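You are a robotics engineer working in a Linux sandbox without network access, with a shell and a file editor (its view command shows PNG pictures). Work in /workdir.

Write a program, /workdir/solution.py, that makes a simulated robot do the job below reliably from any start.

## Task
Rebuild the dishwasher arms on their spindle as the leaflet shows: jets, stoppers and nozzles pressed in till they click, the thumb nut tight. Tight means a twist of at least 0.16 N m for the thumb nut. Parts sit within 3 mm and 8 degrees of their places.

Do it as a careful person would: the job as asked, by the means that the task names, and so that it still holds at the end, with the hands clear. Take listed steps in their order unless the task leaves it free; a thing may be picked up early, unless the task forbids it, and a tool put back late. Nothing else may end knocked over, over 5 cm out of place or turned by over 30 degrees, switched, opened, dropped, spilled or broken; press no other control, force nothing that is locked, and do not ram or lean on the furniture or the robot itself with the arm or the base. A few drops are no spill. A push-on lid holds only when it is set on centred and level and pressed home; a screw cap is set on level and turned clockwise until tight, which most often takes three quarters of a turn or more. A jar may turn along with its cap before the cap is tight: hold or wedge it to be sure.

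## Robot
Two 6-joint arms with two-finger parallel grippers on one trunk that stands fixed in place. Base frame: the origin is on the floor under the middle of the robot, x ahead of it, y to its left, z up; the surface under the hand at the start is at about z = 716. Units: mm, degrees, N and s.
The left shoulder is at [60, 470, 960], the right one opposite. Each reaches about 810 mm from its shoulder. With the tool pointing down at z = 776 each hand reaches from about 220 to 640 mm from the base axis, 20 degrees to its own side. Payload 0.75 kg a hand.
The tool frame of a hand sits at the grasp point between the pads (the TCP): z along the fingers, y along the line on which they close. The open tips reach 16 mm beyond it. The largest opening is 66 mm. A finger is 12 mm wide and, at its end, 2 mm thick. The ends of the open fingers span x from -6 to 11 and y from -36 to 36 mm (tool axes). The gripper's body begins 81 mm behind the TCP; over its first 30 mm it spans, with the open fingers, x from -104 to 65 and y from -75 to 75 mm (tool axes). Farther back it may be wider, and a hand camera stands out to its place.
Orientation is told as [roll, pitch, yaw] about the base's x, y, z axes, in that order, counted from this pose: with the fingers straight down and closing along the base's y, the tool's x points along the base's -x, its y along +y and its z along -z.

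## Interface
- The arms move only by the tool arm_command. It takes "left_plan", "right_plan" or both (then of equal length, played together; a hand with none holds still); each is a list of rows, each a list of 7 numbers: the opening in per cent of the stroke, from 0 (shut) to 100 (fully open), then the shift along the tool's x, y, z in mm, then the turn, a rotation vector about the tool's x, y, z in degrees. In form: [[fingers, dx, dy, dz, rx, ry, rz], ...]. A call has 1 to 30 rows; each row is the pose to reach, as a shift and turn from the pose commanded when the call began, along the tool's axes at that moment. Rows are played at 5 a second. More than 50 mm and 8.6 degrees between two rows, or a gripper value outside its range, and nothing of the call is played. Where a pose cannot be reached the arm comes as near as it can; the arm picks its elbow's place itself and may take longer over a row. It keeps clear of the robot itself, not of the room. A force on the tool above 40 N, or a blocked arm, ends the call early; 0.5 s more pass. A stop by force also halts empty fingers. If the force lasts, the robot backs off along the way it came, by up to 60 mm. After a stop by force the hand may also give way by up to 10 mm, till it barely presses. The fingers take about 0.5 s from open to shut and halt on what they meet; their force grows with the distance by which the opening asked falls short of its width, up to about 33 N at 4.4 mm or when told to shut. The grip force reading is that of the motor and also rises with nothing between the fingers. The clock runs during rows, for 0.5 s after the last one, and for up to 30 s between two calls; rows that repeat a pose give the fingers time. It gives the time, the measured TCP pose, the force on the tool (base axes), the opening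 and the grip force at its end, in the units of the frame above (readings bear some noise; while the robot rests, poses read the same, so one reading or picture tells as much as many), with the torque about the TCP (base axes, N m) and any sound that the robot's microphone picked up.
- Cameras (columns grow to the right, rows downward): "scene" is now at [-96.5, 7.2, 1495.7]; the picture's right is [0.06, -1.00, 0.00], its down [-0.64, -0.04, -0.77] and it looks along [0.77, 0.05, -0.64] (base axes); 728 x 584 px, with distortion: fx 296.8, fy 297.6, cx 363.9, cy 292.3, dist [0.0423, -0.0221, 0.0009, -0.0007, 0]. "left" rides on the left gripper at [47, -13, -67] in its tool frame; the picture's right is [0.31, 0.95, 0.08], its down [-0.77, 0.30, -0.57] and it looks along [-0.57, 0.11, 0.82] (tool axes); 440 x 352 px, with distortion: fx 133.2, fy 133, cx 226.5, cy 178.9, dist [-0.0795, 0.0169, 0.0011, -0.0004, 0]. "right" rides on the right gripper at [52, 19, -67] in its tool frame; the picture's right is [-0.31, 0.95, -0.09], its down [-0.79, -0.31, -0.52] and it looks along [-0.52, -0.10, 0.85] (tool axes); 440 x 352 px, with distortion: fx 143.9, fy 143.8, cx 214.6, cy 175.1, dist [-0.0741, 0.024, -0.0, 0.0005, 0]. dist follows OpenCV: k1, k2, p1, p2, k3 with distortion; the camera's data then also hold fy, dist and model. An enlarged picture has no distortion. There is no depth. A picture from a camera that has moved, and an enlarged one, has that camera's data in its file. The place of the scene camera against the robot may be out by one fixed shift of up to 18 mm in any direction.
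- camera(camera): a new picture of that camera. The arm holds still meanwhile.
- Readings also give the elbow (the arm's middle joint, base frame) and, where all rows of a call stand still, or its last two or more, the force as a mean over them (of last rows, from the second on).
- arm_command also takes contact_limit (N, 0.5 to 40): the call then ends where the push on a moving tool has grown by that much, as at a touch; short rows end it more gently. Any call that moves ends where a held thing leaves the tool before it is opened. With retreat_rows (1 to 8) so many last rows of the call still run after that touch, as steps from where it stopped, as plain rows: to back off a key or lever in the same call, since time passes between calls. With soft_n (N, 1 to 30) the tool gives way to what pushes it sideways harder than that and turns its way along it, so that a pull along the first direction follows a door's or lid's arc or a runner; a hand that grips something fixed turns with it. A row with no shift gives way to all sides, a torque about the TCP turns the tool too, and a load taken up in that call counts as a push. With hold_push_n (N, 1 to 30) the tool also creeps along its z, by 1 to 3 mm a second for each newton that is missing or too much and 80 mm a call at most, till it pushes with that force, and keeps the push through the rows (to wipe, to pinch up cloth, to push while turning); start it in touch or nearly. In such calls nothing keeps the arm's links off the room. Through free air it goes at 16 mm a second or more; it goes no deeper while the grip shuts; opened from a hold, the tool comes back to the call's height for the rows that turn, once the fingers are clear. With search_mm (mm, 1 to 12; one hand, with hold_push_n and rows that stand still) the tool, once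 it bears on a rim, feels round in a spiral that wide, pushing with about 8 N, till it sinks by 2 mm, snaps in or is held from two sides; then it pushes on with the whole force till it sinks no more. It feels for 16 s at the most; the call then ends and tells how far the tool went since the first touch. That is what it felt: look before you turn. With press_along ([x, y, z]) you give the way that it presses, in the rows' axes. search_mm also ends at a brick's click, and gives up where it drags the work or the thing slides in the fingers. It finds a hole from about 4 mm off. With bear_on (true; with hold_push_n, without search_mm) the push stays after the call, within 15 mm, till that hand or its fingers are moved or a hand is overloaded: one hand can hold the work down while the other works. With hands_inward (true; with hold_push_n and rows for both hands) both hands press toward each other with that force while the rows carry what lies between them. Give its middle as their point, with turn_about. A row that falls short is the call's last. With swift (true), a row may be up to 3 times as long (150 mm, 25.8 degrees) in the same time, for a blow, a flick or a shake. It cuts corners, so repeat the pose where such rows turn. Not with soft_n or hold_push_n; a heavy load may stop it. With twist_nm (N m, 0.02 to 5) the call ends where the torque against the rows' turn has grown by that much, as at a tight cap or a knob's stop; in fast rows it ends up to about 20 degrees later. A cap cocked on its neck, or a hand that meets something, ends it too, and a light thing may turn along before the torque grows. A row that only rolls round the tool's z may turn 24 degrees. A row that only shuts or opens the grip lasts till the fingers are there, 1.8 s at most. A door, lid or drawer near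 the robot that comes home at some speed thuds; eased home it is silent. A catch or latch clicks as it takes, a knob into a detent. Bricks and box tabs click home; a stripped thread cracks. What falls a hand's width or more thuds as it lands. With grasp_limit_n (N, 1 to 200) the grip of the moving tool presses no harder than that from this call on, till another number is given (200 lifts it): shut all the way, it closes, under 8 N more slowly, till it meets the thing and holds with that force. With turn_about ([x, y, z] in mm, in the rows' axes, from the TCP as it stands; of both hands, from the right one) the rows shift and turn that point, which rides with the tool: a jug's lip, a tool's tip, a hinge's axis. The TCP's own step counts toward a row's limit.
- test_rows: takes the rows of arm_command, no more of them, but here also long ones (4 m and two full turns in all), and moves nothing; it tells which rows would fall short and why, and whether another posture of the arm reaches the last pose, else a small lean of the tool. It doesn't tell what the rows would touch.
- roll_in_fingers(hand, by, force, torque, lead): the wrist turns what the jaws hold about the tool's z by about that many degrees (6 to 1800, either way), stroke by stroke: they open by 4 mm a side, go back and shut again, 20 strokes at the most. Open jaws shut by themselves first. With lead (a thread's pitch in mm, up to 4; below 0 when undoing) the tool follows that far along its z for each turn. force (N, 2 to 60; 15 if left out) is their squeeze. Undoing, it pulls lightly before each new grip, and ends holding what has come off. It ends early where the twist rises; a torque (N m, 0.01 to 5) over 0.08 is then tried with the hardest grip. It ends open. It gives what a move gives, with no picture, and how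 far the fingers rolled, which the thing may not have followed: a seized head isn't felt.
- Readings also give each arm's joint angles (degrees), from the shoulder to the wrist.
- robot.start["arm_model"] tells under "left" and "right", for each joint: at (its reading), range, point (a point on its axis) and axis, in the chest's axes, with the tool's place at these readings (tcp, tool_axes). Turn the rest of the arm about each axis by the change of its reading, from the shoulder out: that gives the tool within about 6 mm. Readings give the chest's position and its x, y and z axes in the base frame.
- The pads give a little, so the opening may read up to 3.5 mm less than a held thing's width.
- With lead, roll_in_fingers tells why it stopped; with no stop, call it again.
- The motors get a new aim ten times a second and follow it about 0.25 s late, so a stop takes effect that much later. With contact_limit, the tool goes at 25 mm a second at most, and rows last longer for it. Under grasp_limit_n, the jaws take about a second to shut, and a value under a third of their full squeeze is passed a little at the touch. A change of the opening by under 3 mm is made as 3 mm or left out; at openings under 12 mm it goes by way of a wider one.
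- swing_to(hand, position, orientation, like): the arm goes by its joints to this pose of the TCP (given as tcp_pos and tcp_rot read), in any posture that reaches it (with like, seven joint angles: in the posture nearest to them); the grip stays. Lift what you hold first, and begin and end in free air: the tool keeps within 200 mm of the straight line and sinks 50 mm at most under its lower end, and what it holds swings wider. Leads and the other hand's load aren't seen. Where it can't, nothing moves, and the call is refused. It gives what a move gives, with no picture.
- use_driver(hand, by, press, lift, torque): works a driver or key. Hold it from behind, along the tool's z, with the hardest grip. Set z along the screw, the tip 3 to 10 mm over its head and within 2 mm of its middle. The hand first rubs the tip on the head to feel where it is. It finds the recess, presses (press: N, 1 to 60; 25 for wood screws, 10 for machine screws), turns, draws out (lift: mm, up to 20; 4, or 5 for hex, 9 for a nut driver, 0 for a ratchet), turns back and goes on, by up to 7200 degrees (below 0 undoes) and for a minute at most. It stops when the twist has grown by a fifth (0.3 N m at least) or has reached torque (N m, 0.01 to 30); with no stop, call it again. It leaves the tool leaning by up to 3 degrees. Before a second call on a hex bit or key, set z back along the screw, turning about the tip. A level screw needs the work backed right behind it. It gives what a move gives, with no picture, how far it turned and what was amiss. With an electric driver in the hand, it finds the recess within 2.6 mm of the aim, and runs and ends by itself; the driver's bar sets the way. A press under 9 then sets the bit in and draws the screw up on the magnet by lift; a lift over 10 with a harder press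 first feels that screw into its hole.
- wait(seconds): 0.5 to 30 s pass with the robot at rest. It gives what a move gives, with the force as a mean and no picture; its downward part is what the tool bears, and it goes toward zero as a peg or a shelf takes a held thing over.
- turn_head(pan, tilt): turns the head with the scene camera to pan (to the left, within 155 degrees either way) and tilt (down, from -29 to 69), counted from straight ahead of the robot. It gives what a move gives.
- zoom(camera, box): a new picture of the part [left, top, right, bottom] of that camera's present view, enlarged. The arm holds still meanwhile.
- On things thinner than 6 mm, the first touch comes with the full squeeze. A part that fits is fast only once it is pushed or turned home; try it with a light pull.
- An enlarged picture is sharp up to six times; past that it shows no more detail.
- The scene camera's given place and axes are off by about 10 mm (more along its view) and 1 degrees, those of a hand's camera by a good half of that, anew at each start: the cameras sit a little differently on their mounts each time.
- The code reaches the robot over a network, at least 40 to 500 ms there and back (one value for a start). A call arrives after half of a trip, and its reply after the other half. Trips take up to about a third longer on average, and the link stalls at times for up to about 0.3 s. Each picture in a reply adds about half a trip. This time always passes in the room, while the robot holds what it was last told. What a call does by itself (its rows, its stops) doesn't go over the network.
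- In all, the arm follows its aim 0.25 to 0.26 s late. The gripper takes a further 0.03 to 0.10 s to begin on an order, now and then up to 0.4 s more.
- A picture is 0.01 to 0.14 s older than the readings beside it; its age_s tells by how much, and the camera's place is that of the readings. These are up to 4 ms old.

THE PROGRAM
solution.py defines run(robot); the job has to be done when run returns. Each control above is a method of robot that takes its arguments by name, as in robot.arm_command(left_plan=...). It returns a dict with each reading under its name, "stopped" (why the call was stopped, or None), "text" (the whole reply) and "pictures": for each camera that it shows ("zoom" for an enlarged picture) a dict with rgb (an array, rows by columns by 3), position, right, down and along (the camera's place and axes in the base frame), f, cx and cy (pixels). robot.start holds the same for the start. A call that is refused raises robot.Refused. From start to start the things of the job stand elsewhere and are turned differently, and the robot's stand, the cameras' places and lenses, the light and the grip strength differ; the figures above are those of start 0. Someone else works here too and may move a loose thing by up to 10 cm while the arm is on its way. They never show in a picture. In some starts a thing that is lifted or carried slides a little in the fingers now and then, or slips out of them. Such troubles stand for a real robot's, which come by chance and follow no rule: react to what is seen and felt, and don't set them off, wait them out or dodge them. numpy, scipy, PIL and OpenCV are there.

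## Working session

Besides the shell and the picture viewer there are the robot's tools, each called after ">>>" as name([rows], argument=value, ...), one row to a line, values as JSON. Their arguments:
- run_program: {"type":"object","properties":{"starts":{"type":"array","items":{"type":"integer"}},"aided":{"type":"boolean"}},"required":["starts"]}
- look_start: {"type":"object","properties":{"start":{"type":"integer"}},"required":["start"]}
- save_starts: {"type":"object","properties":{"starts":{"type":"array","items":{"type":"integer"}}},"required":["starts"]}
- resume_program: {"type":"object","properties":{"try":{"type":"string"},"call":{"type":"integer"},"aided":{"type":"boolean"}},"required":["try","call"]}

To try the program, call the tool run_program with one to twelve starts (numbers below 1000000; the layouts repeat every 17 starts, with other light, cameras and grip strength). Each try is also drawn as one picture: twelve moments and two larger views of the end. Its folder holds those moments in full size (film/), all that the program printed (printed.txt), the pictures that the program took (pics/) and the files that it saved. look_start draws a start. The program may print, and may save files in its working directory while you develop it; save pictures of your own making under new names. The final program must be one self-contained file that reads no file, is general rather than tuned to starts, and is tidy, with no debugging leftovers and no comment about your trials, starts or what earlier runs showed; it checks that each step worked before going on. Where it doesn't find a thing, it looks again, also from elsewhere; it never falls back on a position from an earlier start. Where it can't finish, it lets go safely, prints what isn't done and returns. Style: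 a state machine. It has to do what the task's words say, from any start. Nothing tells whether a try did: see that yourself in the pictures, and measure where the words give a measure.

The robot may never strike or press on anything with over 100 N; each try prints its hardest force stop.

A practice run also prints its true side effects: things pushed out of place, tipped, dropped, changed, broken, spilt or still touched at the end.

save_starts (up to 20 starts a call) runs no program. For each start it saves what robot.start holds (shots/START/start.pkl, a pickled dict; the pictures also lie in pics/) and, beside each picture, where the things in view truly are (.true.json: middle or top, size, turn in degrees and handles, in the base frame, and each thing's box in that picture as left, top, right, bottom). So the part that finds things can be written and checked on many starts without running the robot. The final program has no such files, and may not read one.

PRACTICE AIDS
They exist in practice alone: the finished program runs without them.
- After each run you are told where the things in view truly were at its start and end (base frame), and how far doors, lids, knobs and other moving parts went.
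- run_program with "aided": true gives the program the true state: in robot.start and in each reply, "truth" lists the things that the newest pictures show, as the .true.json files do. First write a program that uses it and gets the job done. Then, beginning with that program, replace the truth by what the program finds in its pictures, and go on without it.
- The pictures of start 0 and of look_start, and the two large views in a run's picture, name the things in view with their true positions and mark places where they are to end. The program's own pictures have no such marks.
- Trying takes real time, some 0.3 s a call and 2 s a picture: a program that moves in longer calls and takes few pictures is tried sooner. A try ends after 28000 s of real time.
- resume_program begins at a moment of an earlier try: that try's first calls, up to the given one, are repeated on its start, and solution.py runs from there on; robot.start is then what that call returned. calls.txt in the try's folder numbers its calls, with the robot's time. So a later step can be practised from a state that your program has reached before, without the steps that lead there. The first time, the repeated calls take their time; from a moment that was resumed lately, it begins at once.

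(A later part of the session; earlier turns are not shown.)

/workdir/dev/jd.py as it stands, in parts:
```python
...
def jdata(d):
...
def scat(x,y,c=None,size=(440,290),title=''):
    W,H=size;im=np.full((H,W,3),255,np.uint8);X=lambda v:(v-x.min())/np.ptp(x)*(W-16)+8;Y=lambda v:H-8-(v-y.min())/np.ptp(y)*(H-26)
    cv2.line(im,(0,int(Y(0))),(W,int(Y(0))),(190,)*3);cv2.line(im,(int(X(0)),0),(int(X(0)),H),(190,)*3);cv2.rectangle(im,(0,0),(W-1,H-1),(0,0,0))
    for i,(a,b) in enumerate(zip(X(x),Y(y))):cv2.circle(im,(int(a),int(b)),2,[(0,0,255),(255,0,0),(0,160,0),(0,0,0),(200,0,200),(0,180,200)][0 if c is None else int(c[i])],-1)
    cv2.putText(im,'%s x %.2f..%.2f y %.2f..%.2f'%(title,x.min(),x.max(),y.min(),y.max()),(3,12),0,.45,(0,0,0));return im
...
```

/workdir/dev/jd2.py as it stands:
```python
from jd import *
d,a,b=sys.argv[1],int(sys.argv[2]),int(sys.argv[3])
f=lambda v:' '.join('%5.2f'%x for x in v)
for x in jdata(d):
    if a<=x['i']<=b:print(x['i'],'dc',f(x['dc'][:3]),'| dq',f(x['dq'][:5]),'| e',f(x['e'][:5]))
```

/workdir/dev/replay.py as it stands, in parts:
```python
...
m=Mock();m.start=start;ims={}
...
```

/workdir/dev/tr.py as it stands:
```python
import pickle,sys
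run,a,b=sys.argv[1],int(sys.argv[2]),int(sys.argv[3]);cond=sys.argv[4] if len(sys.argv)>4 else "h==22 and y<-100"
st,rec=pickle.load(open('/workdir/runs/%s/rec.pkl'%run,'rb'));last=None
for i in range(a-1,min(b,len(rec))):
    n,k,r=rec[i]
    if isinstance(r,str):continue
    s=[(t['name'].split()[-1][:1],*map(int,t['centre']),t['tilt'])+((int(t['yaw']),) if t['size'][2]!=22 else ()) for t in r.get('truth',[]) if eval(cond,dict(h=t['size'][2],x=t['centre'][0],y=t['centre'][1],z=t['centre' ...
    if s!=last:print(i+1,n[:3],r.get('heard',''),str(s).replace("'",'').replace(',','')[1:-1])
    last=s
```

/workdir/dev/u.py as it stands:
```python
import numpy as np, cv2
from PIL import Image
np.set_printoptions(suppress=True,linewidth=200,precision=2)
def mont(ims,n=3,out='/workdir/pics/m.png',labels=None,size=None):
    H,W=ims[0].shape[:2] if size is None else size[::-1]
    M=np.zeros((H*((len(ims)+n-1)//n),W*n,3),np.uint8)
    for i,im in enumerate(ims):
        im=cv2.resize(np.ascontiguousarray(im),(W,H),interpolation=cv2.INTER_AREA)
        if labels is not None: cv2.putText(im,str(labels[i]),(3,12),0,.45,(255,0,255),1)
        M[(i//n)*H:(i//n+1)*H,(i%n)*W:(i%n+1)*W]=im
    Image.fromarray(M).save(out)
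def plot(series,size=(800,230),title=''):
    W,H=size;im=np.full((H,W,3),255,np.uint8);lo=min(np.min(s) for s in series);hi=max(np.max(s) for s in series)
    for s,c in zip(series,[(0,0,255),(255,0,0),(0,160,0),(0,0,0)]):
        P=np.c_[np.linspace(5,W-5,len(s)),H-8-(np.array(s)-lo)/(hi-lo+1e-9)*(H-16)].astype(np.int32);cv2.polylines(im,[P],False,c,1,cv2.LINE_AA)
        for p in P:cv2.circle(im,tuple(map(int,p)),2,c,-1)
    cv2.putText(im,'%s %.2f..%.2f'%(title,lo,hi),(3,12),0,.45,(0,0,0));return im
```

```bash
cd /workdir; W=130 dev/sm 043 'TROUBLE\|Error\|lost\|seam\|skew\|rolled\|REFUSED' | cut -c1-130 | awk '{printf "%s; ", $0} /^043/{print ""}' | sed 's/043_/\n043_/g' | cut -c1-1500
```

```text
043_start0; 
[102] TROUBLE the thrust washer is stuck on the spindle; [124] TROUBLE the thrust washer is stuck on the spindle; [146] TROUBLE the thrust washer is stuck on the spindle; [169] TROUBLE the thrust washer is stuck on the spindle; 
043_start1; 
[119] TROUBLE the right arm stopped in row 7 (right hand): the force on the tool passed its limit at 40 N ; [397] TROUBLE the nozzle does not click; [420] skew [np.float64(-3.6) np.float64(-49.5)]; [421] skew [np.float64(-3.7) np.float64(-49.5)]; [439] skew [np.float64(-0.5) np.float64(-48.1)]; [440] skew [np.float64(-0.5) np.float64(-48.1)]; [458] skew [np.float64(-0.5) np.float64(-41.8)]; [459] skew [np.float64(-0.5) np.float64(-41.8)]; [477] skew [np.float64(-0.5) np.float64(-35.4)]; [478] skew [np.float64(-0.5) np.float64(-35.5)]; [496] skew [np.float64(-0.5) np.float64(-29.8)]; [497] skew [np.float64(-0.5) np.float64(-29.9)]; [515] skew [np.float64(-0.5) np.float64(-23.5)]; [516] skew [np.float64(-0.5) np.float64(-23.6)]; [534] skew [np.float64(-0.5) np.float64(-17.5)]; [535] skew [np.float64(-0.5) np.float64(-17.6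)]; [553] skew [np.float64(-0.4) np.float64(-11.7)]; [554] skew [np.float64(-0.4) np.float64(-11.7)]; [572] skew [np.float64(-0.4) np.float64(-5.5)]; [573] skew [np.float64(-0.4) np.float64(-5.5)]; [591] skew [np.float64(-0.4) np.float64(-0.6)]; [592] seam [538.1 290.5] 14; [593] seam [615.5 -315.7] 11; [629] skew [np.float64(-0.4) np.float64(-0.6)]; [630] seam [537.1 290.3] 14; [631] seam [291.0 -2.3] 22; [666] skew [np.float64(-0.4) np.float64(-0.5)]; [667] seam [359.1 -5.8] 28; [668] seam [291 -2.7] 25; [702] roll r {'by': 720.0 'force': 15.0 'torque': 0.3 'lead': 1.0} -> [466.6 -95.6 858.1] F [5 6 0] w 65.8 the force on the tool c; [708] skew [np.float64(-0
043_start13; 
[171] lost spacer bush 0.5; [196] lost rinse arm 0.4; [198] lost rinse arm 0.4; [198] TROUBLE the rinse arm is not where it should be; [202] lost rinse arm 0.4; [204] lost rinse arm 0.3; [204] TROUBLE the rinse arm is not where it should be; [208] lost rinse arm 0.4; [210] lost rinse arm 0.4; [210] TROUBLE the rinse arm is not where it should be; [214] lost rinse arm 0.4; [216] lost rinse arm 0.4; [216] TROUBLE the rinse arm is not where it should be; 
043_start16; 
[467] TROUBLE the jet does not click; [567] TROUBLE the jet does not click; [589] TROUBLE the jet does not click; [610] TROUBLE the jet does not click; [631] TROUBLE the jet does not click; 
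043_start3; 
[230] TROUBLE the fingers did not get round the rinse arm; [279] skew [np.float64(1.0) np.float64(-7.1)]; [280] skew [np.float64(1.0) np.float64(-7.2)]; [300] skew [np.float64(0.7) np.float64(-7.4)]; [301] skew [np.float64(0.7) np.float64(-7.5)]; [321] skew [np.float64(0.2) np.float64(-7.7)]; [322] skew [np.float64(0.2) np.float64(-7.7)]; [343] skew [np.float64(0.2) np.float64(-1.1)]; [344] skew [np.float64(0.2) np.float64(-1.2)]; [365] skew [np.float64(0.2) np.float64(0.3)]; [366] seam [519.9 -411.4] 18; [367] seam [517.5 335.7] 20; [398] roll r {'by': 720.0 'force': 15.0 'torque': 0.3 'lead': 1.0} -> [411.8 -97.9 815.9] F [2 2 4] w 65.8 {'stops so far': '1 the; [399] roll r {'by': 720.0 'force': 15.0 'torque': 0.3 'lead': 1.0} -> [411.2 -99.1 794.1] F [3 5 -1] w 66 {'stops so far': '1 the ; [400] roll r {'by': 720.0 'force': 15.0 'torque': 0.3 'lead': 1.0} -> [414.2 -97.6 792.0] F [0 1 0] w 66 the force on the tool cha; [401] TROUBLE the right arm stopped in row 6 (right hand): the held thing left the tool; [412] skew [np.float64(-1.3) np.float64(-19.3)]; [413] skew [np.float64(-1.3) np.float64(-19.4)]; [433] skew [np.float64(0.3) np.float64(-18.5)]; [434] skew [np.float64(0.3) np.float64(-18.5)]; [452] skew [np.float64(0.3) np.float64(-13.0)]; [453] skew [np.float64(0.3) np.float64(-13.0)]; [471] skew [np.float64(0.4) np.float64(-7.1)]; [472] skew [np.float64(0.4) np.float64(-7.1)]; [493] skew [np.float64(0.5) np.float64(-0.3)]; [494] seam [404.2 -76.2] 52; [495] seam [518
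043_start5; 
[398] TROUBLE the nozzle does not click; [402] lost rinse arm 0.1; [404] lost rinse arm 0.1; [404] TROUBLE the rinse arm is not where it should be; [408] lost rinse arm 0.1; [410] lost rinse arm 0.1; [410] TROUBLE the rinse arm is not where it should be; [414] lost rinse arm 0.1; [416] lost rinse arm 0.1; [416] TROUBLE the rinse arm is not where it should be; 
```

```bash
cd /workdir && W=260 dev/lg 043_start0 76 103 ' see\|stage'; dev/sm 043 'feel\|left \[' | sed 's/it sank and bears again or is held from two/OK/;s/hand): //' | awk '{printf "%s;", $0}' | sed 's/043_/\n043_/g;s/;\[[0-9]*\] left/ L/g;s/feel //g' | cut -c1-2600
```

```text
[77] r 1 [68 0 1 2] -> [276.1 13.2 733.1] F [4 4 4] w 45.0 
[77] final [-0.7 0.4 -0.4]
[78] r 2 [0 0 0 0] {'grasp_limit_n': 6.0} -> [275.0 13.4 732.9] F [1 2 6] w 32.5 
[79] r 2 [0 0 0 0] {'grasp_limit_n': 200.0} -> [275.0 13.4 732.9] F [1 1 7] w 31.9 
[80] held [3.53 -0.22 16.93] [-0.08 0. -1.]
[81] r 5 [0 -13 -8 -50] -> [276.6 14.4 759.3] F [5 8 -8] w 31.9 
[81] STATE thread 110.6 real 102
[82] r 20 [0 139 -229 -147] -> [498.0 -127.0 926.9] F [-20 -17 -4] w 31.9 
[83] r 3 [0 -11 -6 -76] -> [500.9 -126.8 1000.2] F [-19 -15 -10] w 31.9 
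[84] r 6 [0 -4 7 111] -> [518.3 -112.9 899.5] F [1 2 5] w 31.9 
[85] r 2 [0 4 6 12] -> [512.7 -114.1 876.5] F [13 10 4] w 31.9 
[87] r 1 [0 5 4 7] -> [506.1 -115.1 864.7] F [17 13 2] w 31.9 
[89] r 2 [0 2 3 9] -> [503.0 -114.2 855.6] F [17 14 1] w 31.9 
[91] r 1 [0 2 3 7] -> [500.4 -114.0 845.3] F [19 14 -1] w 31.9 
[93] r 1 [0 1 1 5] -> [499.4 -113.9 841.3] F [18 14 0] w 31.9 
[94] held [3.94 0.05 16.15] [-0.08 -0. -1.]
[95] r 10 [0 0 0 0] {'hold_push_n': 6.0 'search_mm': 4.0 'press_along': [0.04 0.0 1.0]} -> [502.3 -111.8 836.6] F [5 4 4] w 31.9 stopped in row 10 (right hand): the force on the tool passed its limit at 40 N (the readings are from after the stop); the commande
[95] RES feel 6 [0.3 0.2 -0.4] 129.3 and): the force on the tool passed its limit 
[96] RES left [-1.12 2.9 69.64]
[97] r 10 [0 0 0 0] {'hold_push_n': 6.0 'search_mm': 5.0 'press_along': [0.06 0.0 1.0]} -> [502.3 -111.8 836.5] F [1 1 3] w 31.9 stopped in row 10 (right hand): the force on the tool passed its limit at 40 N (the readings are from after the stop); the commande
[97] RES feel 6 [0.1 0.1 -0.1] 134.0 and): the force on the tool passed its limit 
[98] RES left [-1.14 2.95 69.57]
[99] r 10 [0 0 0 0] {'hold_push_n': 6.0 'search_mm': 7.0 'press_along': [0.06 0.0 1.0]} -> [502.3 -111.8 836.5] F [-5 -4 2] w 31.9 stopped in row 10 (right hand): the force on the tool passed its limit at 40 N (the readings are from after the stop); the comman
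[99] RES feel 6 [0.0 0.0 0.0] 138.5 and): the force on the tool passed its limit 
[100] RES left [-1.15 2.88 69.59]
[101] r 10 [0 0 0 0] {'hold_push_n': 6.0 'search_mm': 9.0 'press_along': [0.06 0.0 1.0]} -> [502.3 -111.8 836.5] F [-5 -3 2] w 31.9 stopped in row 10 (right hand): the force on the tool passed its limit at 40 N (the readings are from after the stop); the comma
[101] RES feel 6 [0.0 0.0 0.0] 143.3 and): the force on the tool passed its limit 
[102] RES left [-1.15 2.86 69.62]
[102] TROUBLE the thrust washer is stuck on the spindle
[102] STATE recover 143.3 real 137
[103] r 9 [0 -12 -10 -114] -> [504.6 -111.2 931.8] F [-1 -2 -8] w 31.9 {'stops so far': '4 the hardest at 40 N'}
[103] STATE thread 146.0 real 139

043_start0;[95] 6 [0.3 0.2 -0.4] 129.3 and): the force on the tool passed its limit  L [-1.1 2.9 69.6];[97] 6 [0.1 0.1 -0.1] 134 and): the force on the tool passed its limit  L [-1.1 2.9 69.5];[99] 6 [0.0 0.0 0.0] 138.5 and): the force on the tool passed its limit  L [-1.1 2.8 69.5];[101] 6 [0.0 0.0 0.0] 143.3 and): the force on the tool passed its limit  L [-1.1 2.8 69.6];[117] 6 [0.4 0.2 -1.3] 165.3 and): the force on the tool passed its limit  L [-1.4 2.6 69.5];[119] 6 [0.6 0.5 -0.8] 170 and): the force on the tool passed its limit  L [-1.4 2.8 69.1];[121] 6 [0.2 0.1 -0.4] 174.7 and): the force on the tool passed its limit  L [-1.3 2.7 68.9];[123] 6 [0.0 0.0 -0.2] 179.3 and): the force on the tool passed its limit  L [-1.3 2.4 69.0];[139] 6 [0.1 0.0 -0.4] 199.6 and): the force on the tool passed its limit  L [-1.6 2.2 69.6];[141] 6 [0.4 0.2 -1.0] 205.2 and): the force on the tool passed its limit  L [-1.4 2.2 68.9];[143] 6 [-0.1 -0.2 -6.5] 214.9 and): it sank and bears again or is held fr  L [0.1 0.2 65.4];[145] 6 [0.2 0.1 -0.1] 219.5 and): the force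 on the tool passed its limit  L [0.2 0.2 65.4];[160] 6 [-0.3 -0.7 -63.0] 239.6 and): it sank and bears again or is held fr  L [0.5 0.4 6.2];[162] 6 [-0.9 0.3 0.0] 257.4  L [-0.1 -0.4 6.2];[165] 6 [-1.6 -1.4 0.4] 272 and): the force on the tool passed its limit  L [0.4 -1.0 6.7];[167] 6 [-1.9 -0.8 -0.2] 290  L [-0.2 -0.1 6.1];
043_start1;[91] 6 [-2.5 -1.9 -61.1] 137.6  L [0.4 0.3 4.4 ];[94] 6 [-0.3 0.3 -0.5] 155.4 and): the force on the tool passed its limit  L [-0.8 0.4 0.3];[131] 6 [-0.2 -0.5 -0.8] 216.9  L [-0.7 0.7 0.3];[206] 6 [-0.2 -0.4 -36.0] 314.8 and): it sank and bears again or is held fr  L [-0.3 0.1 0.8 ];[241] 6 [-0.6 -0.3 -2.3] 374.1  L [-1.7 0.8 -0.0];[277] 30 [11.5 -1.5 -10.5] 414.6 and): it sank and bears again or is held fr snap L [-1.1 15.0 -11.5];[312] 30 [9.3 0.1 -8.9] 451.4 and): it sank and bears again or is held fr snap L [-0.5 12.0 -5.4];[349] 30 [9.4 0.0 -6.0] 498.2 nd): it sank and bears again or is held fro  L [1.3 1.4 4.8];[351] 30 [1.9 0.4 -2.7] 516.9  L [0.2 0.0 3.5];[354] 30 [11.4 -3.8 -3.1] 532.9 nd): it sank and bears again or is held fro snap L [0.5 -0.0 1.5 ];[390] 30 [-0.5 0.5 -2.5] 589.4  L [1.4 1.1 10.4];[393] 30 [-3.6 2.1 -3.0] 609.3  L [1.3 0.2 10.7];[396] 30 [17.9 -11.0 -6.7] 619.5 nd): it sank and bears again or is held fro  L [0.8 -0.7 5.8];[411] 30 [10.0 -9.2 -6.7] 639.9 nd): it sank and bears again or is held fro snap L [0.8 1.8 0.2];
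043_start13;[95] 6 None 167.6  L [-0.4 0.1 1.2];[132] 6 [-0.2 -0.7 -0.1] 233  L [-0.7 0.0 0.7];[170] 6 [-2.0 -1.3 -37.4] 289.1 and): it sank and bears again or is held fr  L [-0.3 0.1 -0.0];
043_start16;[94] 6 [-2.6 -2.5 -58.4] 138.4  L [0.7 -0.8 9.3];[97] 6 [-0.9 -1.7 -1.0] 158.1  L [0.8 -0.5 1.0];[134] 6 [0.7 -0.4 -62.2] 198.7 and): it sank and bears again or is held fr  L [-1.5 0.4 0.4];[290] 30 [7.1 0.4 -2.1] 411.2 and): it sank and bears again or is held fr snap L [0.5 1.6 -0.6];[386] 30 [9.3 2.1 -1.9] 627.2 and): it sank and bears again or is held fr snap L [0.2 0.3 0.8];[459] 30 [-3.2 -1.5 -0.9] 787.6  L [0.6 0.5 1.9];[462] 30 [-0.9 -0.4 -0.4] 806.6  L [0.5 0.7 1.7];[465] 30 [2.2 1.8 -0.4] 825.8  L [0.4 1.1 1.8];[481] 30 [-1.3 -1.6 -11.1] 851.6 and): it sank and bears again or is held fr snap L [0.7 0.2 0.4];[559] 30 [-2.6 -1.7 -0.9] 948.7  L [-1.1 3.5 10.8];[562] 30 [-0.6 0.3 -0.8] 968  L [-2.4 4.8 10.9];[565] 30 [-2.1 -0.7 -0.3] 987.3  L [-3.4 5.3 11 ];[581] 30 [-2.5 -1.3 -0.2] 1017.9  L [-2.7 4.6 10.6];[584] 30 [-2.4 0.2 -0.7] 1037.2  L [-5.3 6.2 10.5];[587] 30 [2.8 5.3 -0.9] 1056.5  L [-11.8 6.9 10.4];[602] 30 [-2.6 -2.0 -0.4] 1084.2  L [-1 1.5 10.5 ];[605] 30 [-1.0 0.3 -0.4] 1103.6  L [-3.3 2.7 10.6];[608] 30 [5.1 1.9 -0.6] 1122.8  L [-5.7 3.4 10.3];[623] 30 [-2.8 0.0 -0.5] 1150.9  L [-3.1 0.5 10.5];[626] 30 [-0.8 1.9 -1.1] 1170.3  L [-8.7 -1.5 10.6];[629] 30 [-0.6 6.4 -1.2] 1189.5  L [-18.2 -1.1 10.6];
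043_start3;[90] 6 [-1.2 -1.5 -8.5] 143.6 and): it sank and bears again or is held fr  L [-0.1 0.4 60.6];[92] 6 [0.1 0.1 -10.4] 150.1 and): it sank and bears again or is held fr  L [-0.0 -0.0 47.7];[94] 6 [0.4 0.6 -46.0] 157.7 and): it sank and bears again or is held fr  L [-0.0 -0.7 2.6];[133] 6 [0.1 0.1 -0.1] 219.6 and): the force on the tool passed its limit  L [-2.4 1.1 63.9];[135] 6 [-1.2 -2.8 -17.8] 229 and): it sank and bears again or is held fr  L [-0.2 -0.5 45.5 ];[137] 6 [0.0 0.0 -5.7] 238.9 and): it sank and bears again or is held fr  L [-0.4 -0.4 40.5];[139] 6 [0.0 0.1 -39.9] 251.3 and): it sank and bears again or is held fr  L [-0.3 0.1 0.9];[211] 6 [-2.2 -2.2 -37.0] 353.2 and): it sank and bears again or is held fr  L [-0.3 -0.3 0.8];[271] 6 [-0.9 0.4 -3.1] 452.1  L [-2.0 0.8 -0.4];
043_start5;[96] 6 None 150.7  L [-0.3 0.3 1.1];[133] 6 [-0.6 -0.6 -0.1] 214  L [-0.8 0.3 -0.0];[170] 30 [4.5 -1.1 -1.6] 256.1 and): it sank and bears again or is held fr snap L [-0.5 2.8 -2.1];[207] 30 [0.2 0.2 -1.7] 312.1  L [0.7 0.9 0.4];[210] 30 [2.9 -0.2 -1.0] 331.7  L [1.0 1.1 1.2];[213] 30 [4.6 -0.5 -2.3] 350.7 nd): it sank and bears again or is held fro snap L [1.6 3.3 -1.8];[248] 6 [-2.0 -2.1 -36.6] 400.2 and): it sank and bears again or is held fr snap L [-0.0 -0.1 1.0];[283] 6 [0.7 2.9 -4.5] 453.4 snap L [-4.3 1.2 -1.2];[320] 30 [13.1 0.8 -11.6] 495.8 and): it sank and bears again or is held fr snap L [0.3 8.0 -10.6];[355] 30 [10.1 2.0 -9.2] 532.5 and): it sank and bears again or is held fr snap L [1.1 2.1 -0.8];[391] 30 [10.4 0.7 -8.6] 573.6 and): it sank and bears again or is held fr  L [-1.0 5.4 -2.6];[393] 30 [0.0 0.0 -0.6] 592  L [-2.3 4.7 -1.6];[396] 30 [-1.9 -0.7 -0.8] 611.5  L [-3.5 3.7 0.0];
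```

```bash
cd /workdir/dev && python3 jd2.py 043_start0 84 93; python3 jd2.py 040_start5 207 231; python3 - <<'E'
from jd import *
D=[x for d in('040_start8','040_start1','040_start5') for x in jdata(d)]
A=lambda k:np.array([x[k] for x in D]);ims=[];c=(A('h')=='left')*1
for j in range(6):ims.append(scat(np.clip(A('dq')[:,j],-2,2),np.clip(A('e')[:,j],-4.5,3),c,title='e vs dq %d'%j))
mont(ims,3)
E
```

```text
84 dc -0.00  9.85  2.57 | dq -0.01  9.97  0.79 -0.07 -7.67 | e  0.02 -0.95  1.06 -0.01 -0.91
85 dc  0.51 -0.57  3.52 | dq  0.23  0.10  4.18  0.05 -3.33 | e  0.30 -1.62  0.40 -0.30 -0.44
87 dc  0.52 -0.07  1.56 | dq  0.53 -0.06  2.37 -0.56 -1.20 | e  0.29 -1.63 -0.41 -0.35  0.17
89 dc  0.23 -0.39  2.63 | dq  0.35 -0.02  1.82 -0.26 -1.78 | e  0.17 -2.00  0.40 -0.07 -0.59
91 dc  0.21 -0.13  1.59 | dq  0.19  0.05  1.93 -0.06 -2.05 | e  0.19 -2.17  0.05 -0.10 -0.19
93 dc  0.00  0.23  0.48 | dq  0.04 -0.00  0.79  0.09 -0.88 | e  0.15 -1.94 -0.26  0.06  0.09
207 dc -36.37 -32.56 49.64 | dq -36.12 -35.33 48.56 10.23 -16.60 | e -0.25 -0.03  0.12  0.08 -0.26
208 dc  0.55  0.81  1.64 | dq  0.36  0.79  1.83 -0.29 -2.32 | e -0.06 -0.01 -0.06  0.20 -0.28
210 dc  0.35  2.35 -0.18 | dq  0.21  2.34 -0.00  0.20 -0.23 | e  0.08  0.00 -0.24  0.15 -0.10
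212 dc  0.55  0.91  1.19 | dq  0.27  0.90  0.90 -0.11 -1.79 | e  0.36  0.01  0.06 -0.27 -0.39
214 dc  0.45  0.86  0.61 | dq  0.52  0.88  0.71 -0.44 -1.19 | e  0.29 -0.01 -0.04 -0.28 -0.31
216 dc  0.08  0.70  0.28 | dq  0.22  0.72  0.19 -0.30 -0.61 | e  0.15 -0.03  0.04  0.20 -0.44
218 dc -0.05  0.40  0.04 | dq  0.04  0.27  0.23  0.43 -0.39 | e  0.06  0.10 -0.14  0.12 -0.33
219 dc -0.04  0.42  0.05 | dq -0.02  0.43 -0.01 -0.00 -0.32 | e  0.04  0.09 -0.08  0.14 -0.46
220 dc -0.03  0.42  0.04 | dq -0.02  0.53 -0.05 -0.01 -0.48 | e  0.02 -0.02  0.01  0.16 -0.45
221 dc -0.03  0.40  0.08 | dq -0.02  0.25  0.07  0.03 -0.62 | e  0.01  0.14  0.02  0.15 -0.31
222 dc -0.03  0.36  0.16 | dq -0.08  0.17 -0.06 -0.01 -0.41 | e  0.07  0.33  0.25  0.17 -0.42
223 dc  0.00  0.30  0.27 | dq -0.10 -0.01  0.14  0.03 -0.54 | e  0.17  0.64  0.37  0.14 -0.45
224 dc  0.03  0.27  0.34 | dq -0.03  0.04  0.14 -0.18 -0.58 | e  0.23  0.86  0.57  0.32 -0.46
225 dc  0.07 -0.89  0.38 | dq  0.18 -0.14  0.16 -0.14  0.28 | e  0.11  0.11  0.79  0.44  0.47
226 dc  0.01  0.29  0.42 | dq  0.09 -0.18  0.35  0.27  0.13 | e  0.04  0.58  0.85  0.17  0.35
227 dc -0.04  0.39  0.23 | dq -0.03 -0.05  0.22  0.31  0.03 | e  0.03  1.03  0.85 -0.11  0.40
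228 dc -0.06  0.46  0.11 | dq -0.04 -0.05  0.10  0.31  0.05 | e  0.01  1.54  0.86 -0.39  0.49
229 dc -0.07  0.50  0.05 | dq -0.01 -0.02 -0.04  0.15  0.25 | e -0.05  2.06  0.95 -0.51  0.40
230 dc -0.09  0.53  0.00 | dq  0.04  0.01  0.00 -0.09  0.19 | e -0.18  2.57  0.95 -0.39  0.40
231 dc -0.09  0.56 -0.05 | dq  0.06  0.03  0.06  0.05  0.01 | e -0.34  3.10  0.84 -0.39  0.60
```

View /workdir/pics/m.png

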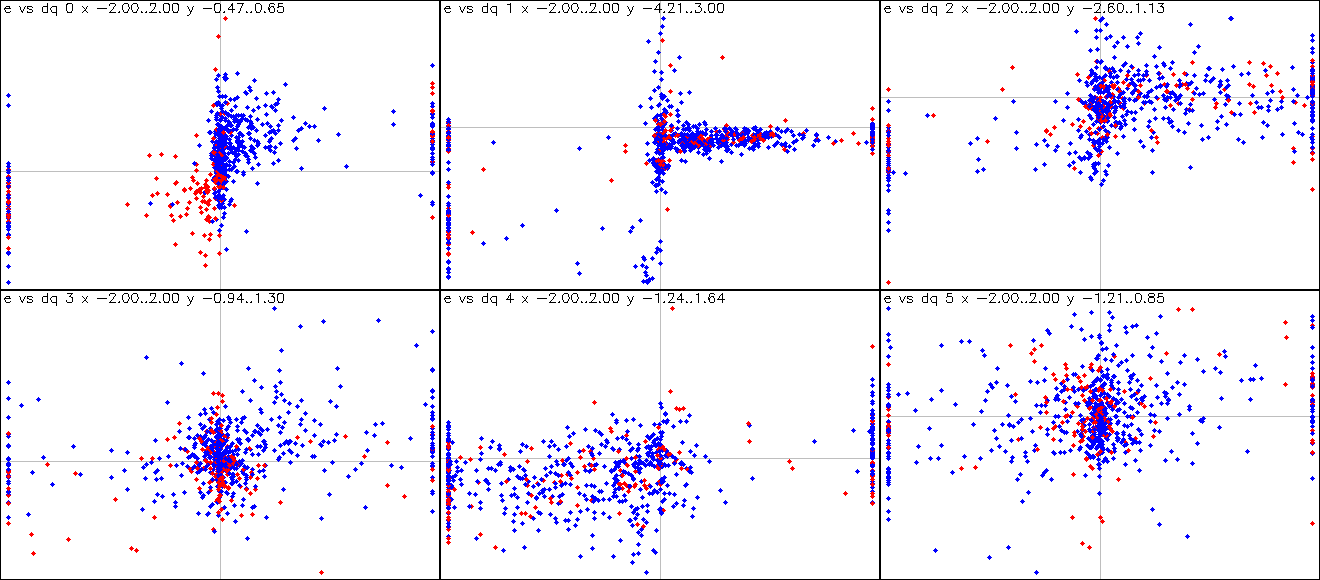

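```bash
cd /workdir && dev/lg 043_start16 484 560 ' see\|\] [rl] \|wait\|pull' | tail -22; dev/lg 043_start13 186 198 ' see\|\] [rl] '; cd dev; python3 replay.py 043_start16 558 560 580; cp ../pics/m.png ../pics/m1.png;  python3 replay.py 043_start13 192 196 198; cp ../pics/m.png ../pics/m2.png; python3 replay.py 043_start5 390 392 398; python3 -c "
from PIL import Image;import numpy as np
a=[np.array(Image.open('/workdir/pics/%s.png'%n)) for n in('m1','m2','m')];w=max(x.shape[1] for x in a)
Image.fromarray(np.vstack([np.pad(x,((0,0),(0,w-x.shape[1]),(0,0))) for x in a])).save('/workdir/pics/m.png')"
```

```text
[542] final [0.3 0.3 0.3]
[543] r 2 [0 0 0 0] {'grasp_limit_n': 6.0} -> [291.2 3.2 759.4] F [2 2 5] w 17.0 
[544] r 2 [0 0 0 0] {'grasp_limit_n': 200.0} -> [291.2 3.2 759.4] F [1 2 6] w 16.6 
[545] held [6.18 0.29 29.64] [-0.18 -0.02 -0.98]
[546] r 6 [0 -23 -12 -58] -> [295.7 6.3 796.1] F [-1 -1 -8] w 16.6 
[546] STATE press 919.9 real 1315
[547] r 13 [0 42 -173 -117] -> [465.3 -46.3 928.9] F [-17 -17 -4] w 16.6 
[548] r 5 [0 15 0 44] -> [465.3 -47.5 887.0] F [0 1 5] w 16.6 
[549] r 2 [0 6 4 12] -> [463.2 -49.5 872.6] F [4 4 4] w 16.6 
[550] stage 42 [3.8 1.8 11.7]
[551] r 3 [0 13 5 23] -> [454.1 -52.8 842.3] F [7 7 3] w 16.6 
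[552] stage 28 [-0.1 -0.6 -4.2]
[553] r 2 [0 5 2 9] -> [452.5 -52.9 835.8] F [6 5 3] w 16.6 
[554] stage 17 [2.1 0.2 0.3]
[555] r 1 [0 5 3 7] -> [446.8 -53.9 825.0] F [8 8 1] w 16.6 
[556] stage 9 [-0.8 -1. -2.5]
[557] r 1 [0 1 1 5] -> [446.7 -52.8 825.1] F [-2 -6 5] w 16.6 
[558] stage 3 [0.9 0.6 3.4]
[558] held [6.55 0.23 29.2] [-0.19 -0.02 -0.98]
[559] r 10 [0 0 0 0] {'hold_push_n': 30.0 'search_mm': 3.0 'press_along': [0.22 0.02 0.98]} -> [447.2 -52.5 817.0] F [7 9 9] w 16.6 {'the right tool went since the first 
[559] RES feel 30 [-2.6 -1.7 -0.9] 948.7 
[560] r 30 [0 13 1 59] {'contact_limit': 2.0} -> [447.7 -52.4 817.0] F [7 9 2] w 16.6 stopped in row 3 (right hand): the force on the tool changed by as much as was asked
[186] r 1 [71 3 0 4] -> [631.0 -179.5 764.8] F [4 1 4] w 46.5 
[187] stage 3 [1.3 0.2 0.6]
[188] r 1 [71 6 1 7] -> [629.5 -179.3 755.7] F [6 1 3] w 46.5 
[188] final [0.6 0.4 0.9]
[189] r 2 [0 0 0 0] {'grasp_limit_n': 6.0} -> [629.4 -179.6 753.3] F [-11 -4 5] w 35.7 
[190] r 2 [0 0 0 0] {'grasp_limit_n': 200.0} -> [629.4 -179.6 753.3] F [-11 -4 6] w 35.1 
[191] held [10.2 0.78 21.09] [-0.58 -0.01 -0.81]
[192] r 7 [0 -52 -7 -58] -> [634.8 -176.7 798.2] F [15 5 -10] w 35.1 
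[192] STATE thread 317.8 real 279
[193] r 15 [0 -96 22 -136] -> [617.4 -177.2 963.8] F [15 5 -7] w 35.1 
[194] r 12 [0 60 114 37] -> [502.5 -173.9 921.6] F [6 2 4] w 35.1 
[195] r 2 [0 7 5 9] -> [499.9 -171.2 914.5] F [3 0 4] w 35.1 
[196] RES lost rinse arm 0.43
[196] stage 42 [1.8 -0.5 12.7]
[197] r 3 [0 17 5 20] -> [494.5 -169.9 890.4] F [2 0 4] w 35.1 
[198] RES lost rinse arm 0.46
[198] TROUBLE the rinse arm is not where it should be
[198] STATE recover 328.3 real 290
```

View /workdir/pics/m.png

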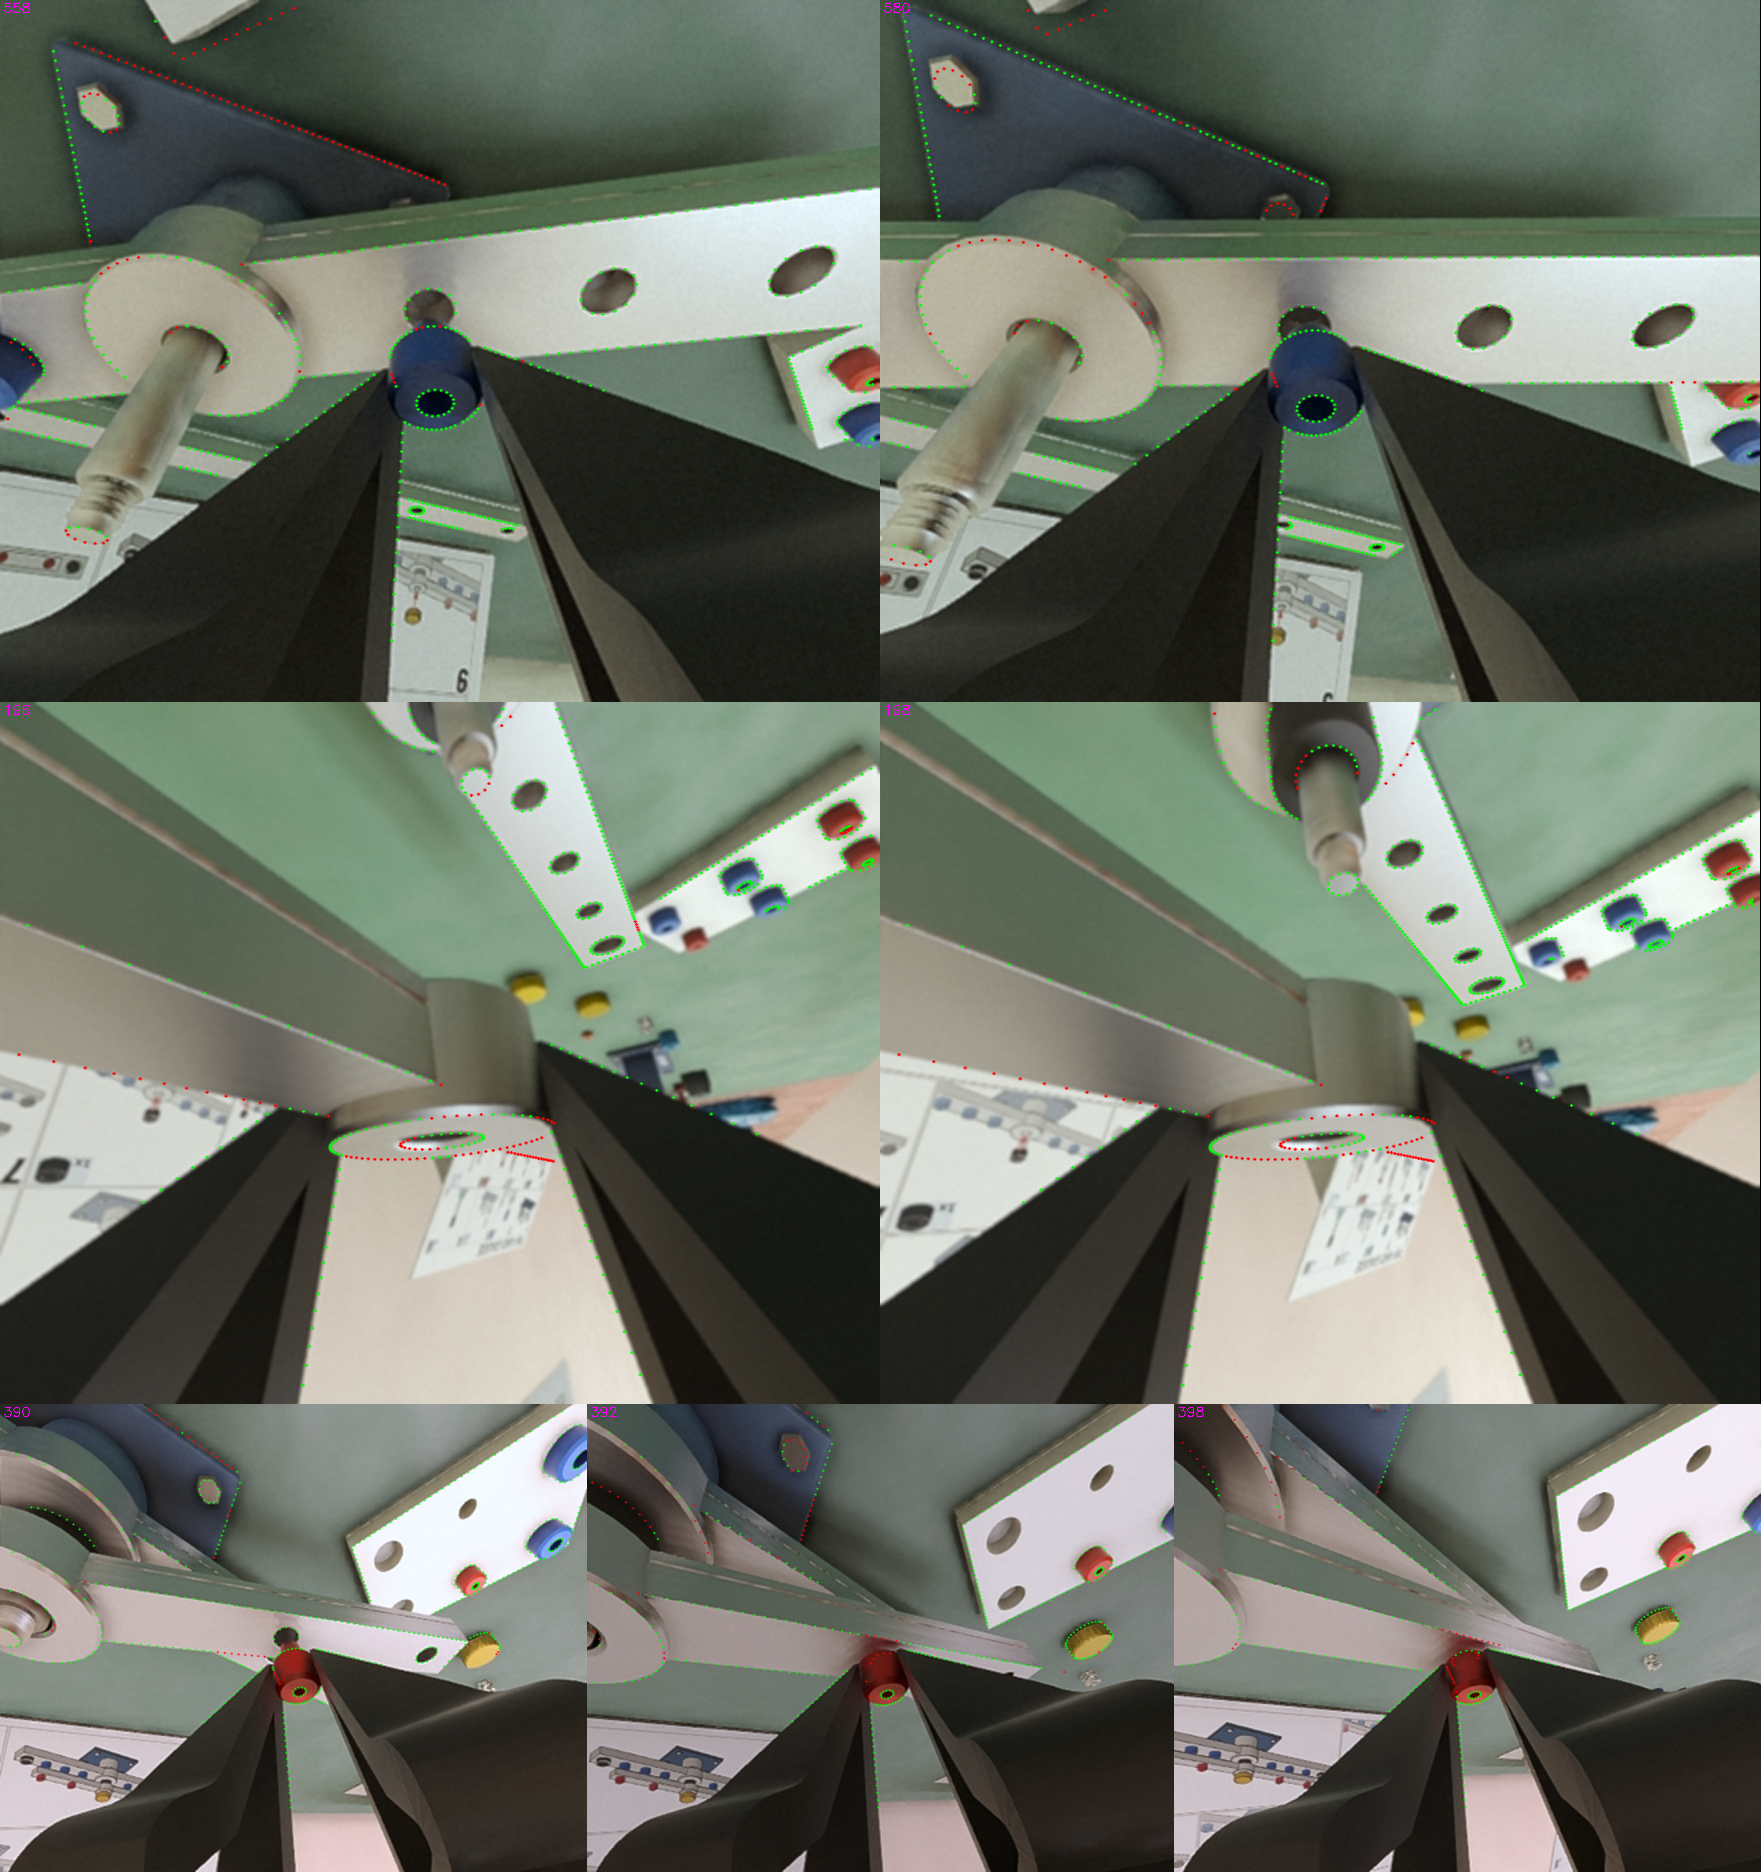

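```bash
cd /workdir && grep "STATE\|drawn" runs/043_start16/log.txt | sed 's/STATE//;s/real.*//' | tr -s ' ' | tr '\n' ';'; echo; python3 dev/tr.py 043_start16 236 500 "h==22 and y<-50 and x<420 and 'jet' not in name" | awk 'NR%1==0' | cut -c1-110 | tail -60
```

```text
[0] prepare 0 ;[27] choose 51.6 ;[27] fetch 51.6 ;[45] pass_on 75.8 ;[62] choose 91.2 ;[62] fetch 91.2 ;[80] thread 112.0 ;[103] choose 163.0 ;[103] fetch 163.0 ;[122] thread 182.7 ;[139] choose 202.4 ;[139] fetch 202.4 ;[170] choose 230.1 ;[170] steady_rack 230.1 ;[170] shift_rack 230.1 ;[212] choose 274.4 ;[212] steady_rack 274.4 ;[231] choose 294.8 ;[231] fetch 294.8 ;[277] RES drawn after 14;[278] press 398.3 ;[295] choose 414.8 ;[295] fetch 414.8 ;[373] RES drawn after 30;[374] press 612.5 ;[391] choose 631.0 ;[391] fetch 631.0 ;[445] RES drawn after 18;[446] press 758.4 ;[467] recover 827.0 ;[468] press 828.8 ;[486] choose 855.4 ;[486] leave_rack 855.4 ;[493] choose 870.0 ;[493] fetch 870.0 ;[511] pass_on 886.4 ;[529] choose 899.7 ;[529] fetch 899.7 ;[546] press 919.9 ;[567] recover 988.5 ;[568] press 990.4 ;[589] recover 1057.7 ;[590] press 1059.5 ;[610] recover 1124.0 ;[611] press 1125.8 ;
236 zoo  (s 307 -85 743 0) (s 344 -63 743 0) (n 256 -117 733 90)
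247 arm  (s 308 -85 744 1) (s 344 -63 744 1) (n 256 -117 733 90)
248 wai  (s 308 -85 744 2) (s 345 -62 744 2) (n 256 -117 733 90)
250 wai  (s 309 -85 744 2) (s 345 -62 744 2) (n 256 -117 733 90)
258 wai  (s 309 -86 744 2) (s 345 -62 744 2) (n 256 -117 733 90)
266 wai  (s 310 -86 744 2) (s 345 -62 744 2) (n 256 -117 733 90)
276 wai  (s 310 -85 743 0) (s 345 -61 743 0) (n 256 -117 733 90)
282 arm  (s 309 -85 743 0) (s 345 -61 743 0) (n 256 -117 733 90)
308 arm  (s 310 -86 743 0) (s 345 -62 743 0) (n 256 -117 733 90)
311 arm  (s 311 -86 745 2) (s 346 -61 744 0) (n 256 -117 733 90)
312 wai  (s 311 -86 745 2) (s 346 -61 745 0) (n 256 -117 733 90)
314 wai  (s 312 -86 745 2) (s 347 -61 745 0) (n 256 -117 733 90)
318 wai  (s 312 -86 745 2) (s 347 -61 745 1) (n 256 -117 733 90)
320 wai  (s 312 -85 745 3) (s 348 -61 745 1) (n 256 -117 733 90)
324 wai  (s 312 -85 746 3) (s 348 -60 745 1) (n 256 -117 733 90)
330 wai  (s 313 -85 745 3) (s 348 -60 745 1) (n 256 -117 733 90)
332 wai  (s 313 -85 745 2) (s 348 -60 745 1) (n 256 -117 733 90)
334 wai  (s 313 -85 745 2) (s 348 -60 745 0) (n 256 -117 733 90)
342 wai  (s 313 -84 745 2) (s 348 -60 745 0) (n 256 -117 733 90)
348 wai  (s 313 -84 745 2) (s 349 -60 744 0) (n 256 -117 733 90)
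368 wai  (s 314 -84 745 2) (s 349 -59 744 0) (n 256 -117 733 90)
372 wai  (s 311 -86 743 0) (s 346 -61 744 0) (n 256 -117 733 90)
374 arm  (s 311 -87 743 0) (s 346 -61 744 0) (n 256 -117 733 90)
407 arm  (s 312 -87 744 3) (s 347 -61 745 0) (n 256 -117 733 90)
408 wai  (s 313 -87 744 3) (s 347 -61 746 0) (n 256 -117 733 90)
410 wai  (s 313 -88 744 4) (s 347 -61 746 0) (n 256 -117 733 90)
411 zoo  (s 313 -88 744 4) (s 347 -61 746 1) (n 256 -117 733 90)
414 wai  (s 313 -88 745 4) (s 347 -61 746 1) (n 256 -117 733 90)
416 wai  (s 314 -88 745 4) (s 348 -61 746 1) (n 256 -117 733 90)
422 wai  (s 315 -88 745 4) (s 348 -60 746 1) (n 256 -117 733 90)
424 wai  (s 315 -88 745 5) (s 349 -60 746 1) (n 256 -117 733 90)
432 wai  (s 316 -88 745 5) (s 349 -60 746 1) (n 256 -117 733 90)
444 wai  (s 316 -89 743 0) (s 348 -60 745 1) (n 256 -117 733 90)
447 arm  (s 316 -89 743 0) (s 348 -61 745 1) (n 256 -117 733 90)
449 arm  (s 316 -89 743 0) (s 347 -61 745 1) (n 256 -117 733 90)
459 arm  (s 316 -90 743 0) (s 347 -61 745 1) (n 256 -117 733 90)
462 arm  (s 316 -90 743 0) (s 347 -60 745 1) (n 256 -117 733 90)
465 arm  (s 313 -92 743 0) (s 344 -62 745 1) (n 256 -117 733 90)
481 arm snap (s 311 -95 743 0) (s 340 -64 745 1) (n 256 -117 733 90)
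488 arm  (s 312 -97 743 0) (s 347 -75 772 5) (n 256 -117 733 90)
489 arm  (s 312 -97 743 0) (s 348 -76 753 0) (n 256 -117 733 90)
```

```bash
cd /workdir && python3 dev/tr.py 043_start16 150 214 "h==22 and y<-50 and x<460 and ('nozz' in name)" | cut -c1-110 | tr '\n' ';'; echo;  dev/lg 043_start16 186 212 ' see\|slide' | cut -c1-120; dev/lg 043_start16 486 490
```

```text
150 zoo  (n 348 -349 743 0);152 arm  (n 349 -347 743 0);155 arm  (n 354 -344 766 1);157 arm  (n 353 -342 767 0);158 arm  (n 354 -341 767 0);159 arm  (n 355 -341 765 0);160 arm  (n 355 -341 761 0);161 arm  (n 355 -342 758 0);162 arm  (n 356 -342 754 0);163 arm  (n 357 -342 749 1);164 arm  (n 358 -342 746 1);165 arm  (n 357 -342 743 1);166 arm  (n 357 -342 743 0);167 arm  (n 357 -341 743 0);168 arm  (n 357 -340 743 0);186 arm  (n 366 -336 752 2);187 arm  (n 359 -310 756 0);188 arm  (n 336 -286 750 2);189 arm  (n 322 -260 750 4);190 arm  (n 303 -235 751 3);191 arm  (n 286 -208 754 2);192 arm  (n 271 -146 733 90);193 arm  (n 257 -119 733 90);194 arm  (n 256 -117 733 90);
[186] r 14 [0 -9 13 -23] -> [378.5 -379.8 768.7] F [0 1 -11] w 16.6 
[187] r 4 [0 28 18 2] -> [366.7 -351.9 771.4] F [13 2 -10] w 16.6 
[188] r 4 [0 33 10 13] -> [344.4 -327.8 765.4] F [8 2 -3] w 16.6 
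[189] r 4 [0 27 17 2] -> [328.3 -301.2 764.5] F [7 4 -4] w 16.6 
[190] r 4 [0 27 17 2] -> [311.0 -275.5 764.6] F [3 2 -4] w 16.6 
[191] r 4 [0 27 17 2] -> [293.2 -249.4 766.1] F [-5 -6 -2] w 16.6 
[192] r 4 [0 27 17 2] -> [278.3 -222.1 768.6] F [-7 -8 3] w 16.6 
[193] r 4 [0 27 17 2] -> [262.6 -194.8 767.4] F [-6 -10 2] w 16.6 
[194] r 3 [0 -16 7 -1] -> [277.8 -194.0 769.1] F [-8 -8 2] w 16.6 
[195] r 3 [0 -18 6 -1] -> [297.3 -192.8 769.1] F [-9 -8 2] w 16.6 
[196] r 3 [0 -20 4 -1] -> [315.2 -187.3 769.4] F [-9 -8 2] w 16.6 
[197] r 3 [0 -21 2 -1] -> [335.4 -179.0 769.8] F [-10 -8 3] w 16.6 
[198] r 3 [0 -22 0 -1] -> [353.4 -167.3 770.8] F [-10 -9 1] w 16.6 
[199] r 3 [0 -22 -3 -1] -> [372.5 -151.9 771.4] F [-11 -11 2] w 16.6 
[200] r 3 [0 -22 -5 -1] -> [387.7 -136.2 771.8] F [-10 -10 2] w 16.6 
[201] r 1 [0 -2 -3 -4] -> [390.4 -134.4 775.6] F [-11 -11 1] w 16.6 
[201] sink 9 [2.6 1.7 15.9] -0.3
[202] r 1 [0 1 1 3] -> [390.8 -134.0 775.1] F [-2 -1 3] w 16.6 
[202] sink 6 [3.1 2.1 15.4] 1.3
[203] r 1 [0 1 1 3] -> [390.8 -133.6 773.1] F [2 1 4] w 16.6 
[203] sink 3 [3.1 2.6 13.4] 2.8
[204] r 1 [0 1 1 3] -> [390.9 -133.8 769.9] F [2 2 4] w 16.6 
[204] sink 0 [3.2 2.4 10.2] 2.0
[205] r 1 [0 1 1 3] -> [389.6 -135.0 767.4] F [2 2 4] w 16.6 
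[205] sink -3 [1.8 1.2 7.7] 0.4
[206] r 1 [0 0 0 3] -> [389.2 -135.3 764.3] F [2 2 3] w 16.6 
[206] sink -6 [1.4 0.8 4.6] -0.7
[207] r 1 [0 0 0 3] -> [388.9 -135.3 761.5] F [1 2 5] w 16.6 
[207] sink -9 [1.1 0.9 1.8] 2.1
[208] r 1 [0 0 0 3] -> [389.2 -135.0 761.0] F [3 5 10] w 16.6 
[208] sink -12 [1.4 1.2 1.3] 4.1
[209] r 3 [0 -7 -5 -19] -> [390.5 -134.6 762.0] F [-6 -4 -5] w 16.6 
[210] r 2 [44 0 0 0] -> [390.9 -134.8 762.1] F [-2 -2 -5] w 28.5 
[211] r 4 [44 -5 -4 -48] -> [394.8 -132.5 804.0] F [1 2 -9] w 28.5 
[212] STATE choose 274.4 real 279
[212] STATE steady_rack 274.4 real 279
[486] see spin:93 wash:90 rins:98 rack:38 jet:100 jet:100 jet:100 nozz:0 cam [-0.6 0.3 -0.2 0. -0.2 -0.2]
[486] STATE choose 855.4 real 1258
[486] STATE leave_rack 855.4 real 1258
[487] r 13 [44 -27 -350 -209] -> [321.1 -468.1 1034.4] F [6 2 6] w 29.4 
[488] l 6 [0 -51 -3 -8] -> [338.1 -71.8 791.8] F [-1 0 -8] w 21.4 
[489] l 2 [52 0 0 0] -> [338.6 -72.2 792.5] F [0 3 -9] w 34.3 
[490] l 7 [52 -73 -6 -22] -> [343.1 -86.9 873.2] F [8 -14 -10] w 34.3 
```

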